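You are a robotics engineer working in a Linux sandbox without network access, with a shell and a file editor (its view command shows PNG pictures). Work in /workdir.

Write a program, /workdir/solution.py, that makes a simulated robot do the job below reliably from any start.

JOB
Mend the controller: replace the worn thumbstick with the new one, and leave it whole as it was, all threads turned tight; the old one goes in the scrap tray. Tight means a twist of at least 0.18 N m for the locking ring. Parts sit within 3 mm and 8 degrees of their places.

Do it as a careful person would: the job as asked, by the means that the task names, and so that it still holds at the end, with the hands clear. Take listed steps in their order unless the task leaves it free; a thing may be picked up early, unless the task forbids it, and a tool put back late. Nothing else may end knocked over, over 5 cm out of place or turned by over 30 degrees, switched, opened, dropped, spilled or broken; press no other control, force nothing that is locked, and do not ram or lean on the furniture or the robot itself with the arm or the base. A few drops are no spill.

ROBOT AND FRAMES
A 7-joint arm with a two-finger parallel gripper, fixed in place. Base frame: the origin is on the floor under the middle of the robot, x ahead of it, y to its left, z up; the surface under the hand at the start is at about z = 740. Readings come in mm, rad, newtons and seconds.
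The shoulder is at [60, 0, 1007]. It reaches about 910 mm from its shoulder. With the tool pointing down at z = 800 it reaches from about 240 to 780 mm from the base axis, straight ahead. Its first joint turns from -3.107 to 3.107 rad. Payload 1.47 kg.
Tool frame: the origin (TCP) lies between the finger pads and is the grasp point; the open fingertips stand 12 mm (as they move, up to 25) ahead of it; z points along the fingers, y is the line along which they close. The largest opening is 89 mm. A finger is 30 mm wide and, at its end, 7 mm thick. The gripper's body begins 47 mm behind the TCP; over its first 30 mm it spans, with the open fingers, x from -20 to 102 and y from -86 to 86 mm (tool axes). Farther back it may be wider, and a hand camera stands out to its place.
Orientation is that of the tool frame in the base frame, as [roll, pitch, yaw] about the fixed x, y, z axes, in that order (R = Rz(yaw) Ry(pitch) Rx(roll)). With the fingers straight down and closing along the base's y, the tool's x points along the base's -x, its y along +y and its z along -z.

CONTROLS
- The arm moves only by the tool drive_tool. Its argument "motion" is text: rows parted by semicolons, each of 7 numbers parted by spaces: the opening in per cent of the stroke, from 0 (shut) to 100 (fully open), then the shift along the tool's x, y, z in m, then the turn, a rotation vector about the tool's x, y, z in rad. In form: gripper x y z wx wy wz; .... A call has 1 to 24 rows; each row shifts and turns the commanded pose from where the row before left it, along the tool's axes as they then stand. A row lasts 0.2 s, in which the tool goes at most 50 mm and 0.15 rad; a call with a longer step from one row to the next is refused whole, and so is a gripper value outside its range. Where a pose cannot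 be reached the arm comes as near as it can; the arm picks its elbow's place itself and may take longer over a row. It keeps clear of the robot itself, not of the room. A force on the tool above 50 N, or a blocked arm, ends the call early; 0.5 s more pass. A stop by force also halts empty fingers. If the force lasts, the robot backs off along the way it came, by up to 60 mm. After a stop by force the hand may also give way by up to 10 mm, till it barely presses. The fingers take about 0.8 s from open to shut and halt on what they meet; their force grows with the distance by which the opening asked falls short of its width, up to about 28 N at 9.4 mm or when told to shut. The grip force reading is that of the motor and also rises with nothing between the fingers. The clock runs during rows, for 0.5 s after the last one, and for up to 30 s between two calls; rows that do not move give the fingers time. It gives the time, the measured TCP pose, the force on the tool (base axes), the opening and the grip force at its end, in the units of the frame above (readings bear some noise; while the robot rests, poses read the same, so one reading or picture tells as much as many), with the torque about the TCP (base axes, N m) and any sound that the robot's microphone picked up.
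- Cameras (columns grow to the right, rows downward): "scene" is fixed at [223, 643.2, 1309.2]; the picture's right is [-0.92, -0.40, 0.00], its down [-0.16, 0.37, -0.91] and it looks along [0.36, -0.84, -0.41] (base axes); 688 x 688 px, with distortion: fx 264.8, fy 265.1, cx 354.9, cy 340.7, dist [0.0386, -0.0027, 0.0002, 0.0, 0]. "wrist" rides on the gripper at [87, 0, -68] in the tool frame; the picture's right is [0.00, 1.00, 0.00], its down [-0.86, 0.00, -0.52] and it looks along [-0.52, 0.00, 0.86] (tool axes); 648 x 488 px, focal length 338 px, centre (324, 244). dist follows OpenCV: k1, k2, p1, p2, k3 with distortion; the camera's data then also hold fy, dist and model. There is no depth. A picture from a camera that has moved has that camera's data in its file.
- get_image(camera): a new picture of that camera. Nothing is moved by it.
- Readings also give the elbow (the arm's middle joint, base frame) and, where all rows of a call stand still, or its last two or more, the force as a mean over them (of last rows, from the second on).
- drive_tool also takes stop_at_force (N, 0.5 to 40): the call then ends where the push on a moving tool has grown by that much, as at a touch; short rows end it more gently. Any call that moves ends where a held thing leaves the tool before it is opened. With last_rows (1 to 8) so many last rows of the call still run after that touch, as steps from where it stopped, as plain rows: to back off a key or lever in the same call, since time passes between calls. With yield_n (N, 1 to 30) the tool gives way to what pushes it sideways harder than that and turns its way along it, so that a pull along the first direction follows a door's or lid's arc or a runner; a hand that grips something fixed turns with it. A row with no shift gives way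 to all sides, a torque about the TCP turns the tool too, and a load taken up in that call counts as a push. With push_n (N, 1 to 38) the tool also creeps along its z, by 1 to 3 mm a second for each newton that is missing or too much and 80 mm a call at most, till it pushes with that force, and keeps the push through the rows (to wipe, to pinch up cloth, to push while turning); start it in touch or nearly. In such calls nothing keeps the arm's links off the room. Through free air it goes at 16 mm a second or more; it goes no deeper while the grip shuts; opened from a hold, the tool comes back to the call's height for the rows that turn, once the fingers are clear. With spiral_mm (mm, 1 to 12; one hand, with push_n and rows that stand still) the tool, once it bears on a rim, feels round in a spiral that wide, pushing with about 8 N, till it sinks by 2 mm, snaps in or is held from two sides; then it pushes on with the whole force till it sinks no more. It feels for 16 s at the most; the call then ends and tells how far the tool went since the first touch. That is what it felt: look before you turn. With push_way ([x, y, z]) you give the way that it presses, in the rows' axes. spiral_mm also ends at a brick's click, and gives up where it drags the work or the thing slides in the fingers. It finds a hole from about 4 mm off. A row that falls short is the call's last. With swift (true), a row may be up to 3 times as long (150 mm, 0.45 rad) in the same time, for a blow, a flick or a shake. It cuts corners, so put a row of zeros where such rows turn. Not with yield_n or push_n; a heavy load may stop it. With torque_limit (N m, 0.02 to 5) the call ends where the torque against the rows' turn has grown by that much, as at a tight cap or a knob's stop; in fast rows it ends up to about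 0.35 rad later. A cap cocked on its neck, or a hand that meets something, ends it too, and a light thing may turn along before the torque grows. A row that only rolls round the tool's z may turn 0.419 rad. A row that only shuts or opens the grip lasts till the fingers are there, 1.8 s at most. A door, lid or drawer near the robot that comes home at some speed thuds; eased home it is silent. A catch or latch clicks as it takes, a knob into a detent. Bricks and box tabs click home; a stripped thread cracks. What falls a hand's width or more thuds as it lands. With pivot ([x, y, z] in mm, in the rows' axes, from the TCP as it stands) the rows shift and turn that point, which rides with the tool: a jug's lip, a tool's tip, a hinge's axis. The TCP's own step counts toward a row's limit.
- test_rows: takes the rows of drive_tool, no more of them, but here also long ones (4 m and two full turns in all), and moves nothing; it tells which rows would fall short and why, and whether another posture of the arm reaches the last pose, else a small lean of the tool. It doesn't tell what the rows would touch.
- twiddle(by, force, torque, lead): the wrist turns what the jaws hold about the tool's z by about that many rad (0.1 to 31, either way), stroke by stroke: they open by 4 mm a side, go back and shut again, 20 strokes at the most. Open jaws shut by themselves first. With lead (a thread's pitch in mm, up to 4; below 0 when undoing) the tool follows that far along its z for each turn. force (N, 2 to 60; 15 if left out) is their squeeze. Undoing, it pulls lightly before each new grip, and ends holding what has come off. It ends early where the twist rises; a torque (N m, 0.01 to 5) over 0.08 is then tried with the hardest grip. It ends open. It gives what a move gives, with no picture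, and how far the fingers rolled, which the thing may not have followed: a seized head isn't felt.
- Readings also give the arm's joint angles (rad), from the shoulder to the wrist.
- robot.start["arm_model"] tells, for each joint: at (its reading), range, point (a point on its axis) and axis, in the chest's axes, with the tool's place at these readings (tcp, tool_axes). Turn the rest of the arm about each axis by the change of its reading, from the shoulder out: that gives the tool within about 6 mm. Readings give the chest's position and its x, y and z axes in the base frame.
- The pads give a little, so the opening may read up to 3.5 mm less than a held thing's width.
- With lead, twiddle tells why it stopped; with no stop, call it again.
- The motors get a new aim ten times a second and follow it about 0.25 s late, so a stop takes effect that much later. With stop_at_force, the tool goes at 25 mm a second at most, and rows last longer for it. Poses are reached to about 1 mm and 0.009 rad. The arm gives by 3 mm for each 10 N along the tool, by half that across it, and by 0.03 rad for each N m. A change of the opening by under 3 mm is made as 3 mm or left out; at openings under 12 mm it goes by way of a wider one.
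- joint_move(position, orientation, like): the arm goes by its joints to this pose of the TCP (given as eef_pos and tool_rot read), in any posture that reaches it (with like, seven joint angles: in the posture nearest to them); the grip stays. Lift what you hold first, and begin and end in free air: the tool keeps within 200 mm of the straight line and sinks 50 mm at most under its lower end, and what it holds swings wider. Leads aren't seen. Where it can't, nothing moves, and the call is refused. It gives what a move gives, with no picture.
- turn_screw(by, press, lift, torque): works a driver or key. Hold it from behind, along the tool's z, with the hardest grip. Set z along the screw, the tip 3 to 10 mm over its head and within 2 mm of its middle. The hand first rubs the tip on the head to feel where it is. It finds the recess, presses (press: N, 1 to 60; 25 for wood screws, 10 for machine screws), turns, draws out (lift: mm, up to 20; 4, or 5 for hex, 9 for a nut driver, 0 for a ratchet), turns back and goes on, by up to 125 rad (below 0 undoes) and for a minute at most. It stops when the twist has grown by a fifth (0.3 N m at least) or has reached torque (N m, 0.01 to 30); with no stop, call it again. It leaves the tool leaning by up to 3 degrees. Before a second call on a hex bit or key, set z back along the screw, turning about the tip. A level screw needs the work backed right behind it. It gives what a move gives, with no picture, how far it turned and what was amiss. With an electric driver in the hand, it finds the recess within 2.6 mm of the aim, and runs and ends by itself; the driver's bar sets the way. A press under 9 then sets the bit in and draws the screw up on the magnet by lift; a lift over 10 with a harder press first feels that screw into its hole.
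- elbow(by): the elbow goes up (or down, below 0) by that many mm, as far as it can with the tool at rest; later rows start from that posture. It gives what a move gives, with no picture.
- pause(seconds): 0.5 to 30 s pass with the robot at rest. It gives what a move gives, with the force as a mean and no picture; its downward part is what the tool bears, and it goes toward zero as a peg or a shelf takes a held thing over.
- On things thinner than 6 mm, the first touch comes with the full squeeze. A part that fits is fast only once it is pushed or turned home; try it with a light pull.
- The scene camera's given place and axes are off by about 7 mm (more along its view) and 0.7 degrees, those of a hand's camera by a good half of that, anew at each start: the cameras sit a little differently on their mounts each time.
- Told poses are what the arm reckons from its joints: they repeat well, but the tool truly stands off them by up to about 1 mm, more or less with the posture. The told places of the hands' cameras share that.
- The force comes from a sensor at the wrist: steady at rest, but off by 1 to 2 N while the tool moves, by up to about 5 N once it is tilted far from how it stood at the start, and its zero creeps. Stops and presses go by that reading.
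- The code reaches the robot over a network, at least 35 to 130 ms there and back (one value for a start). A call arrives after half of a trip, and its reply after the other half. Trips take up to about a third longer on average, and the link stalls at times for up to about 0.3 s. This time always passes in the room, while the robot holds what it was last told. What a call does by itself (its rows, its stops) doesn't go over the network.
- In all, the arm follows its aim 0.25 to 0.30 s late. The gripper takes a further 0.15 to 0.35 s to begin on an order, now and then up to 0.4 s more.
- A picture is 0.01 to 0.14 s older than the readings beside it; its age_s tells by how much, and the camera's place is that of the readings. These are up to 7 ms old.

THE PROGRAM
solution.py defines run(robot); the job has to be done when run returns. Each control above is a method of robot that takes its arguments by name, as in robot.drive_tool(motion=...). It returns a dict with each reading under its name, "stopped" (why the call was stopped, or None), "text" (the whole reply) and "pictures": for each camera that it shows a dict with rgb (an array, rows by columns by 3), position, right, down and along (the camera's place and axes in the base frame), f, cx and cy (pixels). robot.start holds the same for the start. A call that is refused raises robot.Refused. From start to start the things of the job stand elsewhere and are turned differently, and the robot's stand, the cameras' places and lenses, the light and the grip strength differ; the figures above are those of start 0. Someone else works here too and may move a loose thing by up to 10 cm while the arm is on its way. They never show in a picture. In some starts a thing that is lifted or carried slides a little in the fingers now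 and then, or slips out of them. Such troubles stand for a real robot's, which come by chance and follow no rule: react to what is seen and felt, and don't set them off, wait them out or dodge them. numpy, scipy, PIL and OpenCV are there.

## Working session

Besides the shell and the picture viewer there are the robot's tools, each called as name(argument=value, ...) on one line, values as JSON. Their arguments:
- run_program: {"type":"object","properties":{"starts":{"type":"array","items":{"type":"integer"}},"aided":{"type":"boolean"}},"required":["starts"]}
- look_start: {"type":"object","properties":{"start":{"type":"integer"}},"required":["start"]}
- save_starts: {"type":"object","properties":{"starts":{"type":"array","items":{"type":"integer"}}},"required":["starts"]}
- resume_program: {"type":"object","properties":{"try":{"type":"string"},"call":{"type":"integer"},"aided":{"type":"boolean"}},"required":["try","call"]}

Start 0 reads:
time: 0.0
eef_pos: [460.2, -270.4, 1017.2]
tool_rot: [-3.142, 0.0, 3.141]
ft_force: [0.0, 0.0, 0.0]
ft_torque: [0.0, 0.0, 0.0]
gripper_width: 88.8
grasp_force: 0.0
joint angles: [-0.529, 0.017, -0.065, 1.874, 0.002, 1.248, 2.546]
elbow: [108.1, -31.9, 1299.0]
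chest position: [-0.0, -0.1, 1007.1]
chest axes: [[1.0, 0.0, 0.0], [0.0, 1.0, 0.0], [0.0, 0.0, 1.0]]
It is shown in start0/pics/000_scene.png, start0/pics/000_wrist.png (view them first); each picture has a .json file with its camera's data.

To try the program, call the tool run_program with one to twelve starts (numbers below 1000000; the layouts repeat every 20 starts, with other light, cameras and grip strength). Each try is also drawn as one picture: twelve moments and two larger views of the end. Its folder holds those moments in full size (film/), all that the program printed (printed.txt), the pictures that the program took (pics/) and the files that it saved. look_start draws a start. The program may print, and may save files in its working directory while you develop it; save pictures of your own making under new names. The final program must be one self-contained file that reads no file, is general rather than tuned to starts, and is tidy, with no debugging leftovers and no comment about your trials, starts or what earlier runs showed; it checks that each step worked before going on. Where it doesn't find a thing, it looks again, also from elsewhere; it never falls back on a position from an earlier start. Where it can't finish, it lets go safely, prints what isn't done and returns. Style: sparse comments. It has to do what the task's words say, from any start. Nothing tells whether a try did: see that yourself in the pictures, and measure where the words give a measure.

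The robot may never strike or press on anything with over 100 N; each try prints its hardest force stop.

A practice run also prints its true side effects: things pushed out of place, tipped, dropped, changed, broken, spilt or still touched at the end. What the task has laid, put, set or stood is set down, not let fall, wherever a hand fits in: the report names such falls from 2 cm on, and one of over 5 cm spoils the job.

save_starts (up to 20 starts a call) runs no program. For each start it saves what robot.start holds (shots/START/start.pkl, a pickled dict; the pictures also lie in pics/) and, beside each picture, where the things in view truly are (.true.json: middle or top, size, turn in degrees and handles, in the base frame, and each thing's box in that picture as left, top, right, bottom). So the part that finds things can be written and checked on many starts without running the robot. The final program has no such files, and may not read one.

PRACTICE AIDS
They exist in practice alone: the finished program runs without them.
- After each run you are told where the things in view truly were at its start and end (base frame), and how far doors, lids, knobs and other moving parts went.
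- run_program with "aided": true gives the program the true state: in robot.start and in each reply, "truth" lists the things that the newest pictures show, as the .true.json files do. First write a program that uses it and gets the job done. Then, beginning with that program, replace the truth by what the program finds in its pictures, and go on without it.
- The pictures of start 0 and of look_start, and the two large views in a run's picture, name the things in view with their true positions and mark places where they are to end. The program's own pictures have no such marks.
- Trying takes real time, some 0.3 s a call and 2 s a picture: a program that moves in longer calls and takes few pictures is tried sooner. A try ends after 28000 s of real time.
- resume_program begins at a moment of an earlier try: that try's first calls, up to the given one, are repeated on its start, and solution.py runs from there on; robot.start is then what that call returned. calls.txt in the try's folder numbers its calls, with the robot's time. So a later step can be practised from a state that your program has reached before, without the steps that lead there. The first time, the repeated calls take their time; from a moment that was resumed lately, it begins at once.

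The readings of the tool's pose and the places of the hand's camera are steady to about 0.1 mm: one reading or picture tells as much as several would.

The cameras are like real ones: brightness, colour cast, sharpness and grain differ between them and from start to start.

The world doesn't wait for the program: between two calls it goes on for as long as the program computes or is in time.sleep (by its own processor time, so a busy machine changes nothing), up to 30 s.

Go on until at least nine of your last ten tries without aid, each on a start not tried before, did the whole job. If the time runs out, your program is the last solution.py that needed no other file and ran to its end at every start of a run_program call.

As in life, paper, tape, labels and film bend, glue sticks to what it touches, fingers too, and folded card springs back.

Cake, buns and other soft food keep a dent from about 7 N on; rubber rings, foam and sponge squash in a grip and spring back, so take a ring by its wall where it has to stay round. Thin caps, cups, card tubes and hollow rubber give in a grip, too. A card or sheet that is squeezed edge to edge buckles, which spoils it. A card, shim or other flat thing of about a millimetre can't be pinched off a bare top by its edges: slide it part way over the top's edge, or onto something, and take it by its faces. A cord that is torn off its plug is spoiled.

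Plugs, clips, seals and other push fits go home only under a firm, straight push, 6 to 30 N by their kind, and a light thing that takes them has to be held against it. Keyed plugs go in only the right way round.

```bash
cd /workdir; ls -laR . | head -50; cat start0/pics/*.json; nproc; free -g; python3 -c "import cv2, scipy, numpy; print(cv2.__version__, scipy.__version__, numpy.__version__)"
```

```text
.:
total 16
drwxr-xr-x  4 agent agent 4096 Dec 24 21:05 .
drwxr-xr-x 22 root  root  4096 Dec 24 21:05 ..
drwxr-xr-x  2 agent agent 4096 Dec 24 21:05 pics
drwxr-xr-x  3 agent agent 4096 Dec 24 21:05 start0

./pics:
total 8
drwxr-xr-x 2 agent agent 4096 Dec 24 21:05 .
drwxr-xr-x 4 agent agent 4096 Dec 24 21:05 ..

./start0:
total 12
drwxr-xr-x 3 agent agent 4096 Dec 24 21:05 .
drwxr-xr-x 4 agent agent 4096 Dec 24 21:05 ..
drwxr-xr-x 2 agent agent 4096 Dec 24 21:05 pics

./start0/pics:
total 944
drwxr-xr-x 2 agent agent   4096 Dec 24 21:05 .
drwxr-xr-x 3 agent agent   4096 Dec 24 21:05 ..
-rw-r--r-- 1 agent agent    271 Jan  1  1970 000_scene.json
-rw-r--r-- 1 agent agent 580156 Jan  1  1970 000_scene.png
-rw-r--r-- 1 agent agent    194 Jan  1  1970 000_wrist.json
-rw-r--r-- 1 agent agent 365951 Jan  1  1970 000_wrist.png
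{"position": [223.0, 643.2, 1309.2], "right": [-0.9187, -0.395, 0.0], "down": [-0.1612, 0.3749, -0.9129], "along": [0.3606, -0.8387, -0.4081], "f": 264.8, "cx": 354.9, "cy": 340.7, "fy": 265.1, "dist": [0.0386, -0.0027, 0.0002, 0.0, 0], "model": "radial", "age_s": 0.064}{"position": [373.7, -270.7, 1085.0], "right": [0.0014, 1.0, 0.0011], "down": [0.8567, -0.0018, 0.5158], "along": [0.5158, 0.0002, -0.8567], "f": 338.2, "cx": 324.0, "cy": 244.0, "age_s": 0.032}2
               total        used        free      shared  buff/cache   available
Mem:               3           0           3           0           0           3
Swap:              0           0           0
4.12.0 1.16.1 2.3.5
```

View /workdir/start0/pics/000_scene.png

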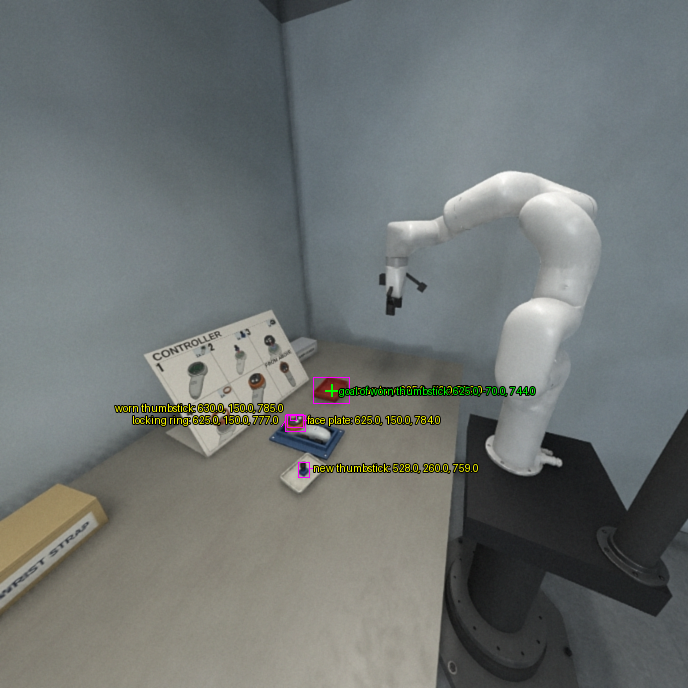

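View /workdir/start0/pics/000_wrist.png

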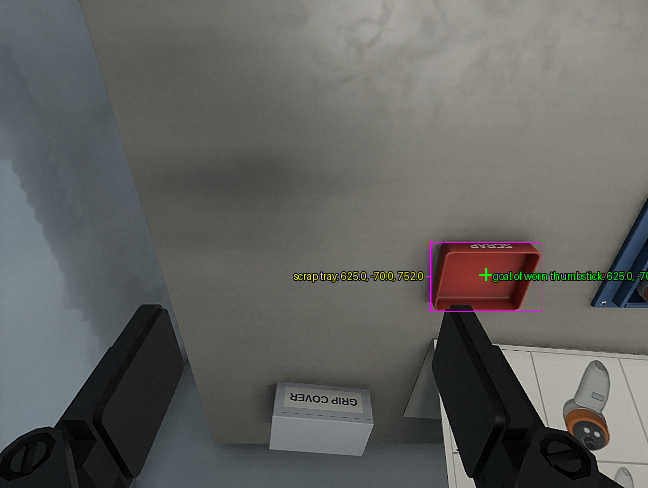

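save_starts(starts=[0,1,2,3,4,5,6,7,8,9,10,11,12,13,14,15,16,17,18,19])

```text
shots/0: start.pkl, pics/000_scene.true.json, pics/000_wrist.true.json
shots/1: start.pkl, pics/000_scene.true.json, pics/000_wrist.true.json
shots/2: start.pkl, pics/000_scene.true.json, pics/000_wrist.true.json
shots/3: start.pkl, pics/000_scene.true.json, pics/000_wrist.true.json
shots/4: start.pkl, pics/000_scene.true.json, pics/000_wrist.true.json
shots/5: start.pkl, pics/000_scene.true.json, pics/000_wrist.true.json
shots/6: start.pkl, pics/000_scene.true.json, pics/000_wrist.true.json
shots/7: start.pkl, pics/000_scene.true.json, pics/000_wrist.true.json
shots/8: start.pkl, pics/000_scene.true.json, pics/000_wrist.true.json
shots/9: start.pkl, pics/000_scene.true.json, pics/000_wrist.true.json
shots/10: start.pkl, pics/000_scene.true.json, pics/000_wrist.true.json
shots/11: start.pkl, pics/000_scene.true.json, pics/000_wrist.true.json
shots/12: start.pkl, pics/000_scene.true.json, pics/000_wrist.true.json
shots/13: start.pkl, pics/000_scene.true.json, pics/000_wrist.true.json
shots/14: start.pkl, pics/000_scene.true.json, pics/000_wrist.true.json
shots/15: start.pkl, pics/000_scene.true.json, pics/000_wrist.true.json
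shots/16: start.pkl, pics/000_scene.true.json, pics/000_wrist.true.json
shots/17: start.pkl, pics/000_scene.true.json, pics/000_wrist.true.json
shots/18: start.pkl, pics/000_scene.true.json, pics/000_wrist.true.json
shots/19: start.pkl, pics/000_scene.true.json, pics/000_wrist.true.json
```

```bash
cd /workdir; ls shots/0 shots/0/pics; cat shots/0/pics/*.true.json; python3 -c "
import pickle
d=pickle.load(open('shots/0/start.pkl','rb'))
for k,v in d.items():
    if k=='pictures':
        for c,p in v.items(): print(c,{a:(b if a!='rgb' else b.shape) for a,b in p.items()})
    else: print(k,':',v)
"
```

```text
shots/0:
pics
start.pkl

shots/0/pics:
000_scene.json
000_scene.png
000_scene.true.json
000_wrist.json
000_wrist.png
000_wrist.true.json
{"time_s": 0.0, "things": [{"name": "new thumbstick", "centre": [528.0, 260.0, 759.0], "size": [18.0, 18.0, 30.0], "yaw": -98.0, "tilt": 0, "foot_top_z": [744.0, 774.0], "box": [298, 462, 309, 477]}, {"name": "face plate", "centre": [625.0, 150.0, 784.0], "size": [49.0, 49.0, 18.0], "yaw": -90.0, "tilt": 0, "foot_top_z": [775.0, 793.0], "box": [287, 414, 303, 427]}, {"name": "locking ring", "centre": [625.0, 150.0, 777.0], "size": [57.0, 57.0, 13.0], "yaw": -90.0, "tilt": 0, "foot_top_z": [771.0, 783.0], "box": [285, 415, 305, 431]}, {"name": "worn thumbstick", "centre": [630.0, 150.0, 785.0], "size": [18.0, 18.0, 30.0], "yaw": -90.0, "tilt": 0, "foot_top_z": [770.0, 800.0], "box": [290, 414, 296, 420]}, {"name": "scrap tray", "top": [625.0, -70.0, 744.0], "size": [104.0, 84.0], "yaw": -90.0}, {"name": "scrap tray", "centre": [625.0, -70.0, 752.0], "size": [110.0, 90.0, 25.0], "yaw": -90.0, "tilt": 0, "foot_top_z": [740.0, 765.0], "box": [313, 377, 349, 403]}]}{"time_s": 0.0, "things": [{"name": "new thumbstick", "centre": [528.0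, 260.0, 759.0], "size": [18.0, 18.0, 30.0], "yaw": -98.0, "tilt": 0, "foot_top_z": [744.0, 774.0]}, {"name": "face plate", "centre": [625.0, 150.0, 784.0], "size": [49.0, 49.0, 18.0], "yaw": -90.0, "tilt": 0, "foot_top_z": [775.0, 793.0]}, {"name": "locking ring", "centre": [625.0, 150.0, 777.0], "size": [57.0, 57.0, 13.0], "yaw": -90.0, "tilt": 0, "foot_top_z": [771.0, 783.0]}, {"name": "worn thumbstick", "centre": [630.0, 150.0, 785.0], "size": [18.0, 18.0, 30.0], "yaw": -90.0, "tilt": 0, "foot_top_z": [770.0, 800.0]}, {"name": "scrap tray", "top": [625.0, -70.0, 744.0], "size": [104.0, 84.0], "yaw": -90.0}, {"name": "scrap tray", "centre": [625.0, -70.0, 752.0], "size": [110.0, 90.0, 25.0], "yaw": -90.0, "tilt": 0, "foot_top_z": [740.0, 765.0], "box": [430, 242, 541, 311]}]}stopped : None
text : time: 0.0
eef_pos: [460.2, -270.4, 1017.2]
tool_rot: [-3.142, 0.0, 3.141]
ft_force: [0.0, 0.0, 0.0]
ft_torque: [0.0, 0.0, 0.0]
gripper_width: 88.8
grasp_force: 0.0
joint angles: [-0.529, 0.017, -0.065, 1.874, 0.002, 1.248, 2.546]
elbow: [108.1, -31.9, 1299.0]
chest position: [-0.0, -0.1, 1007.1]
chest axes: [[1.0, 0.0, 0.0], [0.0, 1.0, 0.0], [0.0, 0.0, 1.0]]
time : 0.0
eef_pos : [460.2, -270.4, 1017.2]
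tool_rot : [-3.142, 0.0, 3.141]
ft_force : [0.0, 0.0, 0.0]
ft_torque : [0.0, 0.0, 0.0]
gripper_width : 88.8
grasp_force : 0.0
joint angles : [-0.529, 0.017, -0.065, 1.874, 0.002, 1.248, 2.546]
elbow : [108.1, -31.9, 1299.0]
chest position : [-0.0, -0.1, 1007.1]
chest axes : [[1.0, 0.0, 0.0], [0.0, 1.0, 0.0], [0.0, 0.0, 1.0]]
scene {'position': array([ 223. ,  643.2, 1309.2]), 'right': array([-0.9187, -0.395 ,  0.    ]), 'down': array([-0.1612,  0.3749, -0.9129]), 'along': array([ 0.3606, -0.8387, -0.4081]), 'f': 264.8, 'cx': 354.9, 'cy': 340.7, 'fy': 265.1, 'dist': array([ 0.0386, -0.0027,  0.0002,  0.    ,  0.    ]), 'model': 'radial', 'age_s': 0.064, 'rgb': (688, 688, 3)}
wrist {'position': array([ 373.7, -270.7, 1085. ]), 'right': array([0.0014, 1.    , 0.0011]), 'down': array([ 0.8567, -0.0018,  0.5158]), 'along': array([ 5.158e-01,  2.000e-04, -8.567e-01]), 'f': 338.2, 'cx': 324.0, 'cy': 244.0, 'age_s': 0.032, 'rgb': (488, 648, 3)}
arm_model : {'at': [-0.52953, 0.01833, -0.06528, 1.87483, 0.00105, 1.24826, 2.54661], 'range': [[-3.05433, 3.05433], [-2.02458, 2.05949], [-3.05433, 3.05433], [-0.05236, 3.15905], [-3.05433, 3.05433], [-1.65806, 3.10669], [-3.05433, 3.05433]], 'point': [[60.0, 0.0, 0.0], [60.0, 0.0, 0.0], [64.6, -2.7, 293.0], [108.1, -32.1, 292.0], [397.5, -228.0, 257.0], [397.5, -228.0, 257.0], [460.4, -270.6, 160.0]], 'axis': [[0.0, 0.0, 1.0], [0.5052, 0.863, 0.0], [0.0157, -0.0092, 0.9998], [0.5604, 0.8282, -0.0012], [0.7854, -0.5318, -0.3167], [0.5606, 0.8281, -0.0003], [0.0, -0.0003, -1.0]], 'slides': [False, False, False, False, False, False, False], 'tcp': [460.4, -270.6, 10.2], 'tool_axes': [[-1.0, 0.0002, 0.0], [0.0003, 1.0, -0.0003], [0.0, -0.0003, -1.0]]}
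```

```bash
cd /workdir; python3 -c "
import pickle,json
for s in range(20):
    d=pickle.load(open(f'shots/{s}/start.pkl','rb'))
    print(s,d['eef_pos'],d['tool_rot'],d.get('chest_position'), d['pictures']['scene']['position'], d['pictures']['scene']['f'],d['pictures']['wrist']['f'], d['pictures']['wrist'].get('dist'))
    t=json.load(open(f'shots/{s}/pics/000_scene.true.json'))
    for x in (t if isinstance(t,list) else t.get('things',t)):
        print('    ',x)
" | head -120
```

```text
0 [460.2, -270.4, 1017.2] [-3.142, 0.0, 3.141] None [ 223.   643.2 1309.2] 264.8 338.2 None
     {'name': 'new thumbstick', 'centre': [528.0, 260.0, 759.0], 'size': [18.0, 18.0, 30.0], 'yaw': -98.0, 'tilt': 0, 'foot_top_z': [744.0, 774.0], 'box': [298, 462, 309, 477]}
     {'name': 'face plate', 'centre': [625.0, 150.0, 784.0], 'size': [49.0, 49.0, 18.0], 'yaw': -90.0, 'tilt': 0, 'foot_top_z': [775.0, 793.0], 'box': [287, 414, 303, 427]}
     {'name': 'locking ring', 'centre': [625.0, 150.0, 777.0], 'size': [57.0, 57.0, 13.0], 'yaw': -90.0, 'tilt': 0, 'foot_top_z': [771.0, 783.0], 'box': [285, 415, 305, 431]}
     {'name': 'worn thumbstick', 'centre': [630.0, 150.0, 785.0], 'size': [18.0, 18.0, 30.0], 'yaw': -90.0, 'tilt': 0, 'foot_top_z': [770.0, 800.0], 'box': [290, 414, 296, 420]}
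     {'name': 'scrap tray', 'top': [625.0, -70.0, 744.0], 'size': [104.0, 84.0], 'yaw': -90.0}
     {'name': 'scrap tray', 'centre': [625.0, -70.0, 752.0], 'size': [110.0, 90.0, 25.0], 'yaw': -90.0, 'tilt': 0, 'foot_top_z': [740.0, 765.0], 'box': [313, 377, 349, 403]}
1 [385.6, 360.8, 1028.3] [3.138, 0.0, 3.14] None [ 402.4  645.1 1306.4] 355.0 338.2 None
     {'name': 'new thumbstick', 'centre': [687.0, 368.0, 759.0], 'size': [18.0, 18.0, 30.0], 'yaw': -49.0, 'tilt': 0, 'foot_top_z': [744.0, 774.0], 'box': [274, 373, 286, 390]}
     {'name': 'face plate', 'centre': [675.0, 200.0, 784.0], 'size': [49.0, 49.0, 18.0], 'yaw': -90.0, 'tilt': 0, 'foot_top_z': [775.0, 793.0], 'box': [317, 308, 338, 325]}
     {'name': 'locking ring', 'centre': [675.0, 200.0, 777.0], 'size': [57.0, 57.0, 13.0], 'yaw': -90.0, 'tilt': 0, 'foot_top_z': [771.0, 783.0], 'box': [314, 310, 341, 331]}
     {'name': 'worn thumbstick', 'centre': [680.0, 200.0, 785.0], 'size': [18.0, 18.0, 30.0], 'yaw': -90.0, 'tilt': 0, 'foot_top_z': [770.0, 800.0], 'box': [321, 309, 329, 317]}
     {'name': 'scrap tray', 'top': [675.0, -20.0, 744.0], 'size': [104.0, 84.0], 'yaw': -90.0}
     {'name': 'controller body', 'centre': [637.0, 200.0, 763.0], 'size': [58.0, 144.0, 31.0], 'yaw': -90.0, 'tilt': 0, 'foot_top_z': [748.0, 779.0], 'box': [313, 319, 376, 347]}
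     {'name': 'spares tray', 'centre': [687.0, 368.0, 746.0], 'size': [90.0, 70.0, 12.0], 'yaw': -55.0, 'tilt': 0, 'foot_top_z': [740.0, 752.0], 'box': [261, 363, 301, 409]}
2 [379.2, 265.0, 1062.7] [3.142, 0.0, 3.141] None [ 401.7  494.7 1306.5] 357.7 338.2 None
     {'name': 'new thumbstick', 'centre': [614.0, 376.0, 759.0], 'size': [18.0, 18.0, 30.0], 'yaw': -75.0, 'tilt': 0, 'foot_top_z': [744.0, 774.0], 'box': [228, 501, 246, 520]}
     {'name': 'face plate', 'centre': [725.0, 200.0, 784.0], 'size': [49.0, 49.0, 18.0], 'yaw': -90.0, 'tilt': 0, 'foot_top_z': [775.0, 793.0], 'box': [217, 372, 243, 394]}
     {'name': 'locking ring', 'centre': [725.0, 200.0, 777.0], 'size': [57.0, 57.0, 13.0], 'yaw': -90.0, 'tilt': 0, 'foot_top_z': [771.0, 783.0], 'box': [214, 371, 248, 401]}
     {'name': 'worn thumbstick', 'centre': [730.0, 200.0, 785.0], 'size': [18.0, 18.0, 30.0], 'yaw': -90.0, 'tilt': 0, 'foot_top_z': [770.0, 800.0], 'box': [221, 374, 231, 385]}
     {'name': 'scrap tray', 'top': [725.0, -20.0, 744.0], 'size': [104.0, 84.0], 'yaw': -90.0}
     {'name': 'spares tray', 'centre': [614.0, 376.0, 746.0], 'size': [90.0, 70.0, 12.0], 'yaw': -81.0, 'tilt': 0, 'foot_top_z': [740.0, 752.0], 'box': [200, 477, 271, 553]}
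     {'name': 'controller body', 'centre': [687.0, 200.0, 763.0], 'size': [58.0, 144.0, 31.0], 'yaw': -90.0, 'tilt': 0, 'foot_top_z': [748.0, 779.0], 'box': [215, 381, 290, 415]}
3 [416.9, 201.1, 1021.9] [3.142, 0.0, -3.142] None [  55.7  645.4 1309. ] 354.6 338.2 None
     {'name': 'new thumbstick', 'centre': [561.0, 423.0, 759.0], 'size': [18.0, 18.0, 30.0], 'yaw': -117.0, 'tilt': 0, 'foot_top_z': [744.0, 774.0], 'box': [279, 455, 288, 473]}
     {'name': 'face plate', 'centre': [625.0, 200.0, 784.0], 'size': [49.0, 49.0, 18.0], 'yaw': -90.0, 'tilt': 0, 'foot_top_z': [775.0, 793.0], 'box': [340, 391, 357, 403]}
     {'name': 'locking ring', 'centre': [625.0, 200.0, 777.0], 'size': [57.0, 57.0, 13.0], 'yaw': -90.0, 'tilt': 0, 'foot_top_z': [771.0, 783.0], 'box': [337, 394, 360, 409]}
     {'name': 'worn thumbstick', 'centre': [630.0, 200.0, 785.0], 'size': [18.0, 18.0, 30.0], 'yaw': -90.0, 'tilt': 0, 'foot_top_z': [770.0, 800.0], 'box': [344, 390, 350, 397]}
     {'name': 'scrap tray', 'top': [625.0, -20.0, 744.0], 'size': [104.0, 84.0], 'yaw': -90.0}
     {'name': 'controller body', 'centre': [587.0, 200.0, 763.0], 'size': [58.0, 144.0, 31.0], 'yaw': -90.0, 'tilt': 0, 'foot_top_z': [748.0, 779.0], 'box': [337, 402, 380, 431]}
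     {'name': 'spares tray', 'centre': [561.0, 423.0, 746.0], 'size': [90.0, 70.0, 12.0], 'yaw': -123.0, 'tilt': 0, 'foot_top_z': [740.0, 752.0], 'box': [259, 452, 306, 485]}
     {'name': 'scrap tray', 'centre': [625.0, -20.0, 752.0], 'size': [110.0, 90.0, 25.0], 'yaw': -90.0, 'tilt': 0, 'foot_top_z': [740.0, 765.0], 'box': [384, 363, 432, 394]}
     {'name': 'leaflet', 'centre': [815.0, 169.0, 873.0], 'size': [420.0, 193.0, 265.0], 'yaw': -92.0, 'tilt': 0, 'foot_top_z': [740.0, 1005.0], 'box': [226, 275, 392, 422]}
4 [389.1, -193.6, 1099.8] [3.142, 0.0, -3.141] None [  54.4  646.  1466.8] 324.2 338.2 None
     {'name': 'new thumbstick', 'centre': [715.0, 323.0, 759.0], 'size': [18.0, 18.0, 30.0], 'yaw': -81.0, 'tilt': 0, 'foot_top_z': [744.0, 774.0], 'box': [285, 345, 293, 356]}
     {'name': 'face plate', 'centre': [675.0, 150.0, 784.0], 'size': [49.0, 49.0, 18.0], 'yaw': -90.0, 'tilt': 0, 'foot_top_z': [775.0, 793.0], 'box': [334, 320, 347, 331]}
     {'name': 'locking ring', 'centre': [675.0, 150.0, 777.0], 'size': [57.0, 57.0, 13.0], 'yaw': -90.0, 'tilt': 0, 'foot_top_z': [771.0, 783.0], 'box': [332, 323, 349, 335]}
     {'name': 'worn thumbstick', 'centre': [680.0, 150.0, 785.0], 'size': [18.0, 18.0, 30.0], 'yaw': -90.0, 'tilt': 0, 'foot_top_z': [770.0, 800.0], 'box': [337, 320, 341, 326]}
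     {'name': 'scrap tray', 'top': [675.0, -70.0, 744.0], 'size': [104.0, 84.0], 'yaw': -90.0}
5 [458.1, 66.4, 1061.0] [-3.141, 0.0, 3.14] None [ 222.2  494.1 1307.2] 324.2 338.2 None
     {'name': 'new thumbstick', 'centre': [601.0, 295.0, 759.0], 'size': [18.0, 18.0, 30.0], 'yaw': -51.0, 'tilt': 0, 'foot_top_z': [744.0, 774.0], 'box': [197, 449, 212, 467]}
     {'name': 'face plate', 'centre': [675.0, 150.0, 784.0], 'size': [49.0, 49.0, 18.0], 'yaw': -90.0, 'tilt': 0, 'foot_top_z': [775.0, 793.0], 'box': [209, 373, 231, 389]}
     {'name': 'locking ring', 'centre': [675.0, 150.0, 777.0], 'size': [57.0, 57.0, 13.0], 'yaw': -90.0, 'tilt': 0, 'foot_top_z': [771.0, 783.0], 'box': [207, 373, 235, 396]}
     {'name': 'worn thumbstick', 'centre': [680.0, 150.0, 785.0], 'size': [18.0, 18.0, 30.0], 'yaw': -90.0, 'tilt': 0, 'foot_top_z': [770.0, 800.0], 'box': [212, 374, 221, 382]}
     {'name': 'scrap tray', 'top': [675.0, -70.0, 744.0], 'size': [104.0, 84.0], 'yaw': -90.0}
     {'name': 'controller body', 'centre': [637.0, 150.0, 763.0], 'size': [58.0, 144.0, 31.0], 'yaw': -90.0, 'tilt': 0, 'foot_top_z': [748.0, 779.0], 'box': [207, 381, 268, 409]}
     {'name': 'scrap tray', 'centre': [675.0, -70.0, 752.0], 'size': [110.0, 90.0, 25.0], 'yaw': -90.0, 'tilt': 0, 'foot_top_z': [740.0, 765.0], 'box': [251, 316, 300, 353]}
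     {'name': 'spares tray', 'centre': [601.0, 295.0, 746.0], 'size': [90.0, 70.0, 12.0], 'yaw': -57.0, 'tilt': 0, 'foot_top_z': [740.0, 752.0], 'box': [180, 436, 229, 489]}
6 [299.0, 335.4, 1058.9] [-3.14, 0.0, 3.141] None [ 400.8  644.2 1306.8] 355.5 338.2 None
     {'name': 'new thumbstick', 'centre': [606.0, 436.0, 759.0], 'size': [18.0, 18.0, 30.0], 'yaw': -118.0, 'tilt': 0, 'foot_top_z': [744.0, 774.0], 'box': [231, 483, 249, 504]}
     {'name': 'face plate', 'centre': [625.0, 200.0, 784.0], 'size': [49.0, 49.0, 18.0], 'yaw': -90.0, 'tilt': 0, 'foot_top_z': [775.0, 793.0], 'box': [260, 356, 282, 374]}
     {'name': 'locking ring', 'centre': [625.0, 200.0, 777.0], 'size': [57.0, 57.0, 13.0], 'yaw': -90.0, 'tilt': 0, 'foot_top_z': [771.0, 783.0], 'box': [256, 356, 286, 381]}
     {'name': 'worn thumbstick', 'centre': [630.0, 200.0, 785.0], 'size': [18.0, 18.0, 30.0], 'yaw': -90.0, 'tilt': 0, 'foot_top_z': [770.0, 800.0], 'box': [263, 358, 272, 366]}
     {'name': 'scrap tray', 'top': [625.0, -20.0, 744.0], 'size': [104.0, 84.0], 'yaw': -90.0}
     {'name': 'controller body', 'centre': [587.0, 200.0, 763.0], 'size': [58.0, 144.0, 31.0], 'yaw': -90.0, 'tilt': 0, 'foot_top_z': [748.0, 779.0], 'box': [256, 366, 327, 386]}
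7 [430.7, -169.7, 1084.7] [-3.141, 0.0, -3.141] None [ 223.9  644.4 1308. ] 312.5 338.2 None
     {'name': 'new thumbstick', 'centre': [653.0, 380.0, 759.0], 'size': [18.0, 18.0, 30.0], 'yaw': -124.0, 'tilt': 0, 'foot_top_z': [744.0, 774.0], 'box': [261, 428, 272, 444]}
     {'name': 'face plate', 'centre': [725.0, 150.0, 784.0], 'size': [49.0, 49.0, 18.0], 'yaw': -90.0, 'tilt': 0, 'foot_top_z': [775.0, 793.0], 'box': [304, 357, 320, 368]}
     {'name': 'locking ring', 'centre': [725.0, 150.0, 777.0], 'size': [57.0, 57.0, 13.0], 'yaw': -90.0, 'tilt': 0, 'foot_top_z': [771.0, 783.0], 'box': [302, 359, 323, 373]}
     {'name': 'worn thumbstick', 'centre': [730.0, 150.0, 785.0], 'size': [18.0, 18.0, 30.0], 'yaw': -90.0, 'tilt': 0, 'foot_top_z': [770.0, 800.0], 'box': [307, 357, 313, 363]}
     {'name': 'scrap tray', 'top': [725.0, -70.0, 744.0], 'size': [104.0, 84.0], 'yaw': -90.0}
8 [376.5, -108.3, 1092.3] [3.14, 0.0, 3.14] None [  53.8  644.4 1467.9] 273.6 338.2 None
     {'name': 'new thumbstick', 'centre': [606.0, 402.0, 759.0], 'size': [18.0, 18.0, 30.0], 'yaw': -110.0, 'tilt': 0, 'foot_top_z': [744.0, 774.0], 'box': [243, 436, 252, 448]}
     {'name': 'face plate', 'centre': [625.0, 200.0, 784.0], 'size': [49.0, 49.0, 18.0], 'yaw': -90.0, 'tilt': 0, 'foot_top_z': [775.0, 793.0], 'box': [285, 387, 298, 397]}
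     {'name': 'locking ring', 'centre': [625.0, 200.0, 777.0], 'size': [57.0, 57.0, 13.0], 'yaw': -90.0, 'tilt': 0, 'foot_top_z': [771.0, 783.0], 'box': [283, 388, 300, 401]}
     {'name': 'worn thumbstick', 'centre': [630.0, 200.0, 785.0], 'size': [18.0, 18.0, 30.0], 'yaw': -90.0, 'tilt': 0, 'foot_top_z': [770.0, 800.0], 'box': [287, 387, 292, 393]}
     {'name': 'scrap tray', 'top': [625.0, -20.0, 744.0], 'size': [104.0, 84.0], 'yaw': -90.0}
     {'name': 'scrap tray', 'centre': [625.0, -20.0, 752.0], 'size': [110.0, 90.0, 25.0], 'yaw': -90.0, 'tilt': 0, 'foot_top_z': [740.0, 765.0], 'box': [315, 354, 347, 379]}
9 [381.9, 87.0, 1094.3] [3.141, 0.0, -3.14] None [  55.2  645.3 1308.4] 287.3 338.2 None
     {'name': 'new thumbstick', 'centre': [569.0, 348.0, 759.0], 'size': [18.0, 18.0, 30.0], 'yaw': -57.0, 'tilt': 0, 'foot_top_z': [744.0, 774.0], 'box': [306, 402, 315, 415]}
     {'name': 'face plate', 'centre': [625.0, 100.0, 784.0], 'size': [49.0, 49.0, 18.0], 'yaw': -90.0, 'tilt': 0, 'foot_top_z': [775.0, 793.0], 'box': [356, 353, 369, 361]}
     {'name': 'locking ring', 'centre': [625.0, 100.0, 777.0], 'size': [57.0, 57.0, 13.0], 'yaw': -90.0, 'tilt': 0, 'foot_top_z': [771.0, 783.0], 'box': [354, 355, 371, 365]}
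     {'name': 'worn thumbstick', 'centre': [630.0, 100.0, 785.0], 'size': [18.0, 18.0, 30.0], 'yaw': -90.0, 'tilt': 0, 'foot_top_z': [770.0, 800.0], 'box': [359, 352, 364, 357]}
     {'name': 'scrap tray', 'top': [625.0, -120.0, 744.0], 'size': [104.0, 84.0], 'yaw': -90.0}
     {'name': 'controller body', 'centre': [587.0, 100.0, 763.0], 'size': [58.0, 144.0, 31.0], 'yaw': -90.0, 'tilt': 0, 'foot_top_z': [748.0, 779.0], 'box': [354, 360, 388, 381]}
10 [358.4, 379.3, 1048.2] [-3.141, 0.002, 3.142] None [ 221.8 -493.4 1308. ] 268.4 338.2 None
     {'name': 'new thumbstick', 'centre': [617.0, 335.0, 759.0], 'size': [18.0, 18.0, 30.0], 'yaw': -74.0, 'tilt': 0, 'foot_top_z': [744.0, 774.0], 'box': [392, 323, 398, 333]}
     {'name': 'face plate', 'centre': [625.0, 100.0, 784.0], 'size': [49.0, 49.0, 18.0], 'yaw': -90.0, 'tilt': 0, 'foot_top_z': [775.0, 793.0], 'box': [420, 352, 434, 363]}
     {'name': 'locking ring', 'centre': [625.0, 100.0, 777.0], 'size': [57.0, 57.0, 13.0], 'yaw': -90.0, 'tilt': 0, 'foot_top_z': [771.0, 783.0], 'box': [418, 354, 437, 367]}
     {'name': 'worn thumbstick', 'centre': [630.0, 100.0, 785.0], 'size': [18.0, 18.0, 30.0], 'yaw': -90.0, 'tilt': 0, 'foot_top_z': [770.0, 800.0], 'box': [426, 352, 432, 358]}
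     {'name': 'scrap tray', 'top': [625.0, -120.0, 744.0], 'size': [104.0, 84.0], 'yaw': -90.0}
     {'name': 'spares tray', 'centre': [617.0, 335.0, 746.0], 'size': [90.0, 70.0, 12.0], 'yaw': -80.0, 'tilt': 0, 'foot_top_z': [740.0, 752.0], 'box': [381, 323, 408, 339]}
11 [409.0, 216.9, 1065.7] [-3.141, 0.0, 3.142] None [ 401.3  646.5 1465.2] 333.6 338.2 None
     {'name': 'new thumbstick', 'centre': [667.0, 364.0, 759.0], 'size': [18.0, 18.0, 30.0], 'yaw': -121.0, 'tilt': 0, 'foot_top_z': [744.0, 774.0], 'box': [287, 334, 298, 347]}
     {'name': 'face plate', 'centre': [725.0, 200.0, 784.0], 'size': [49.0, 49.0, 18.0], 'yaw': -90.0, 'tilt': 0, 'foot_top_z': [775.0, 793.0], 'box': [288, 266, 306, 282]}
     {'name': 'locking ring', 'centre': [725.0, 200.0, 777.0], 'size': [57.0, 57.0, 13.0], 'yaw': -90.0, 'tilt': 0, 'foot_top_z': [771.0, 783.0], 'box': [287, 266, 309, 286]}
     {'name': 'worn thumbstick', 'centre': [730.0, 200.0, 785.0], 'size': [18.0, 18.0, 30.0], 'yaw': -90.0, 'tilt': 0, 'foot_top_z': [770.0, 800.0], 'box': [292, 267, 299, 275]}
     {'name': 'scrap tray', 'top': [725.0, -20.0, 744.0], 'size': [104.0, 84.0], 'yaw': -90.0}
     {'name': 'controller body', 'centre': [687.0, 200.0, 763.0], 'size': [58.0, 144.0, 31.0], 'yaw': -90.0, 'tilt': 0, 'foot_top_z': [748.0, 779.0], 'box': [286, 276, 339, 297]}
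     {'name': 'spares tray', 'centre': [667.0, 364.0, 746.0], 'size': [90.0, 70.0, 12.0], 'yaw': -127.0, 'tilt': 0, 'foot_top_z': [740.0, 752.0], 'box': [270, 322, 316, 362]}
12 [341.5, 147.3, 991.8] [-3.141, 0.002, 3.141] None [ 402.2  646.6 1465.4] 278.6 338.2 None
     {'name': 'new thumbstick', 'centre': [733.0, 445.0, 759.0], 'size': [18.0, 18.0, 30.0], 'yaw': -55.0, 'tilt': 0, 'foot_top_z': [744.0, 774.0], 'box': [287, 355, 296, 365]}
     {'name': 'face plate', 'centre': [675.0, 200.0, 784.0], 'size': [49.0, 49.0, 18.0], 'yaw': -90.0, 'tilt': 0, 'foot_top_z': [775.0, 793.0], 'box': [349, 298, 364, 310]}
     {'name': 'locking ring', 'centre': [675.0, 200.0, 777.0], 'size': [57.0, 57.0, 13.0], 'yaw': -90.0, 'tilt': 0, 'foot_top_z': [771.0, 783.0], 'box': [347, 297, 366, 314]}
     {'name': 'worn thumbstick', 'centre': [680.0, 200.0, 785.0], 'size': [18.0, 18.0, 30.0], 'yaw': -90.0, 'tilt': 0, 'foot_top_z': [770.0, 800.0], 'box': [353, 298, 358, 305]}
     {'name': 'scrap tray', 'top': [675.0, -20.0, 744.0], 'size': [104.0, 84.0], 'yaw': -90.0}
     {'name': 'controller body', 'centre': [637.0, 200.0, 763.0], 'size': [58.0, 144.0, 31.0], 'yaw': -90.0, 'tilt': 0, 'foot_top_z': [748.0, 779.0], 'box': [346, 303, 389, 328]}
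     {'name': 'scrap tray', 'centre': [675.0, -20.0, 752.0], 'size': [110.0, 90.0, 25.0], 'yaw': -90.0, 'tilt': 0, 'foot_top_z': [740.0, 765.0], 'box': [372, 250, 410, 283]}
13 [435.8, 131.9, 1004.5] [3.141, 0.0, 3.141] None [  55.5  646.8 1307.5] 300.6 338.2 None
     {'name': 'new thumbstick', 'centre': [669.0, 284.0, 759.0], 'size': [18.0, 18.0, 30.0], 'yaw': -89.0, 'tilt': 0, 'foot_top_z': [744.0, 774.0], 'box': [353, 334, 360, 346]}
     {'name': 'face plate', 'centre': [675.0, 150.0, 784.0], 'size': [49.0, 49.0, 18.0], 'yaw': -90.0, 'tilt': 0, 'foot_top_z': [775.0, 793.0], 'box': [387, 315, 401, 324]}
     {'name': 'locking ring', 'centre': [675.0, 150.0, 777.0], 'size': [57.0, 57.0, 13.0], 'yaw': -90.0, 'tilt': 0, 'foot_top_z': [771.0, 783.0], 'box': [384, 316, 402, 328]}
     {'name': 'worn thumbstick', 'centre': [680.0, 150.0, 785.0], 'size': [18.0, 18.0, 30.0], 'yaw': -90.0, 'tilt': 0, 'foot_top_z': [770.0, 800.0], 'box': [390, 313, 395, 319]}
     {'name': 'scrap tray', 'top': [675.0, -70.0, 744.0], 'size': [104.0, 84.0], 'yaw': -90.0}
     {'name': 'controller body', 'centre': [637.0, 150.0, 763.0], 'size': [58.0, 144.0, 31.0], 'yaw': -90.0, 'tilt': 0, 'foot_top_z': [748.0, 779.0], 'box': [383, 322, 417, 347]}
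     {'name': 'spares tray', 'centre': [669.0, 284.0, 746.0], 'size': [90.0, 70.0, 12.0], 'yaw': -95.0, 'tilt': 0, 'foot_top_z': [740.0, 752.0], 'box': [339, 333, 375, 355]}
     {'name': 'scrap tray', 'centre': [675.0, -70.0, 752.0], 'size': [110.0, 90.0, 25.0], 'yaw': -90.0, 'tilt': 0, 'foot_top_z': [740.0, 765.0], 'box': [425, 297, 466, 322]}
14 [458.2, -65.0, 1052.5] [3.142, -0.002, -3.14] None [  55.3  494.9 1468.8] 272.8 338.2 None
     {'name': 'new thumbstick', 'centre': [670.0, 332.0, 759.0], 'size': [18.0, 18.0, 30.0], 'yaw': -78.0, 'tilt': 0, 'foot_top_z': [744.0, 774.0], 'box': [245, 460, 254, 472]}
     {'name': 'face plate', 'centre': [675.0, 200.0, 784.0], 'size': [49.0, 49.0, 18.0], 'yaw': -90.0, 'tilt': 0, 'foot_top_z': [775.0, 793.0], 'box': [279, 429, 293, 440]}
     {'name': 'locking ring', 'centre': [675.0, 200.0, 777.0], 'size': [57.0, 57.0, 13.0], 'yaw': -90.0, 'tilt': 0, 'foot_top_z': [771.0, 783.0], 'box': [277, 429, 295, 445]}
     {'name': 'worn thumbstick', 'centre': [680.0, 200.0, 785.0], 'size': [18.0, 18.0, 30.0], 'yaw': -90.0, 'tilt': 0, 'foot_top_z': [770.0, 800.0], 'box': [282, 429, 287, 435]}
     {'name': 'scrap tray', 'top': [675.0, -20.0, 744.0], 'size': [104.0, 84.0], 'yaw': -90.0}
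     {'name': 'scrap tray', 'centre': [675.0, -20.0, 752.0], 'size': [110.0, 90.0, 25.0], 'yaw': -90.0, 'tilt': 0, 'foot_top_z': [740.0, 765.0], 'box': [320, 397, 356, 426]}
     {'name': 'controller body', 'centre': [637.0, 200.0, 763.0], 'size': [58.0, 144.0, 31.0], 'yaw': -90.0, 'tilt': 0, 'foot_top_z': [748.0, 779.0], 'box': [277, 437, 308, 464]}
15 [459.2, -157.5, 1067.8] [-3.142, 0.0, -3.14] None [  53.5  643.6 1308.8] 357.0 338.2 None
     {'name': 'new thumbstick', 'centre': [525.0, 412.0, 759.0], 'size': [18.0, 18.0, 30.0], 'yaw': -80.0, 'tilt': 0, 'foot_top_z': [744.0, 774.0], 'box': [170, 498, 186, 519]}
     {'name': 'face plate', 'centre': [625.0, 200.0, 784.0], 'size': [49.0, 49.0, 18.0], 'yaw': -90.0, 'tilt': 0, 'foot_top_z': [775.0, 793.0], 'box': [216, 403, 236, 417]}
     {'name': 'locking ring', 'centre': [625.0, 200.0, 777.0], 'size': [57.0, 57.0, 13.0], 'yaw': -90.0, 'tilt': 0, 'foot_top_z': [771.0, 783.0], 'box': [213, 404, 240, 423]}
     {'name': 'worn thumbstick', 'centre': [630.0, 200.0, 785.0], 'size': [18.0, 18.0, 30.0], 'yaw': -90.0, 'tilt': 0, 'foot_top_z': [770.0, 800.0], 'box': [220, 403, 227, 410]}
```

```bash
cd /workdir; python3 -c "
import pickle,json
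for s in range(20):
    d=pickle.load(open(f'shots/{s}/start.pkl','rb'))
    T={}
    for c in ('scene','wrist'):
        for x in json.load(open(f'shots/{s}/pics/000_{c}.true.json'))['things']:
            if 'centre' in x: T[x['name']]=x
    print(s,d['eef_pos'],d['pictures']['scene']['position'],' | '.join(f\"{k[:8]} {v['centre'][:2]} {v['yaw']}\" for k,v in T.items() if k not in('face plate','worn thumbstick','controller body')))
print(T.keys())
from PIL import Image
ims=[Image.open(f'shots/{s}/pics/000_wrist.png') for s in range(20)]
W=Image.new('RGB',(648*3,488*2))
for i,s in enumerate([1,2,3,5,12,13]): W.paste(ims[s],(648*(i%3),488*(i//3)))
W.save('pics/w.png')
"
```

```text
0 [460.2, -270.4, 1017.2] [ 223.   643.2 1309.2] new thum [528.0, 260.0] -98.0 | locking  [625.0, 150.0] -90.0 | scrap tr [625.0, -70.0] -90.0
1 [385.6, 360.8, 1028.3] [ 402.4  645.1 1306.4] new thum [687.0, 368.0] -49.0 | locking  [675.0, 200.0] -90.0 | spares t [687.0, 368.0] -55.0
2 [379.2, 265.0, 1062.7] [ 401.7  494.7 1306.5] new thum [614.0, 376.0] -75.0 | locking  [725.0, 200.0] -90.0 | spares t [614.0, 376.0] -81.0
3 [416.9, 201.1, 1021.9] [  55.7  645.4 1309. ] new thum [561.0, 423.0] -117.0 | locking  [625.0, 200.0] -90.0 | spares t [561.0, 423.0] -123.0 | scrap tr [625.0, -20.0] -90.0 | leaflet [815.0, 169.0] -92.0
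4 [389.1, -193.6, 1099.8] [  54.4  646.  1466.8] new thum [715.0, 323.0] -81.0 | locking  [675.0, 150.0] -90.0
5 [458.1, 66.4, 1061.0] [ 222.2  494.1 1307.2] new thum [601.0, 295.0] -51.0 | locking  [675.0, 150.0] -90.0 | scrap tr [675.0, -70.0] -90.0 | spares t [601.0, 295.0] -57.0
6 [299.0, 335.4, 1058.9] [ 400.8  644.2 1306.8] new thum [606.0, 436.0] -118.0 | locking  [625.0, 200.0] -90.0
7 [430.7, -169.7, 1084.7] [ 223.9  644.4 1308. ] new thum [653.0, 380.0] -124.0 | locking  [725.0, 150.0] -90.0
8 [376.5, -108.3, 1092.3] [  53.8  644.4 1467.9] new thum [606.0, 402.0] -110.0 | locking  [625.0, 200.0] -90.0 | scrap tr [625.0, -20.0] -90.0
9 [381.9, 87.0, 1094.3] [  55.2  645.3 1308.4] new thum [569.0, 348.0] -57.0 | locking  [625.0, 100.0] -90.0
10 [358.4, 379.3, 1048.2] [ 221.8 -493.4 1308. ] new thum [617.0, 335.0] -74.0 | locking  [625.0, 100.0] -90.0 | spares t [617.0, 335.0] -80.0
11 [409.0, 216.9, 1065.7] [ 401.3  646.5 1465.2] new thum [667.0, 364.0] -121.0 | locking  [725.0, 200.0] -90.0 | spares t [667.0, 364.0] -127.0
12 [341.5, 147.3, 991.8] [ 402.2  646.6 1465.4] new thum [733.0, 445.0] -55.0 | locking  [675.0, 200.0] -90.0 | scrap tr [675.0, -20.0] -90.0
13 [435.8, 131.9, 1004.5] [  55.5  646.8 1307.5] new thum [669.0, 284.0] -89.0 | locking  [675.0, 150.0] -90.0 | spares t [669.0, 284.0] -95.0 | scrap tr [675.0, -70.0] -90.0
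14 [458.2, -65.0, 1052.5] [  55.3  494.9 1468.8] new thum [670.0, 332.0] -78.0 | locking  [675.0, 200.0] -90.0 | scrap tr [675.0, -20.0] -90.0
15 [459.2, -157.5, 1067.8] [  53.5  643.6 1308.8] new thum [525.0, 412.0] -80.0 | locking  [625.0, 200.0] -90.0 | scrap tr [625.0, -20.0] -90.0
16 [444.5, 295.6, 1015.6] [ 403.2  645.1 1306.8] new thum [654.0, 386.0] -74.0 | locking  [625.0, 200.0] -90.0 | spares t [654.0, 386.0] -80.0
17 [447.7, 292.3, 1044.8] [  55.7  647.6 1307.2] new thum [632.0, 429.0] -51.0 | locking  [625.0, 200.0] -90.0 | spares t [632.0, 429.0] -57.0
18 [451.8, -101.0, 1061.9] [ 225.1  497.2 1466.8] new thum [653.0, 331.0] -46.0 | locking  [625.0, 200.0] -90.0 | scrap tr [625.0, -20.0] -90.0
19 [377.1, 47.6, 1063.3] [  53.6  496.2 1466.3] new thum [676.0, 446.0] -104.0 | locking  [725.0, 200.0] -90.0
dict_keys(['new thumbstick', 'face plate', 'locking ring', 'worn thumbstick'])
```

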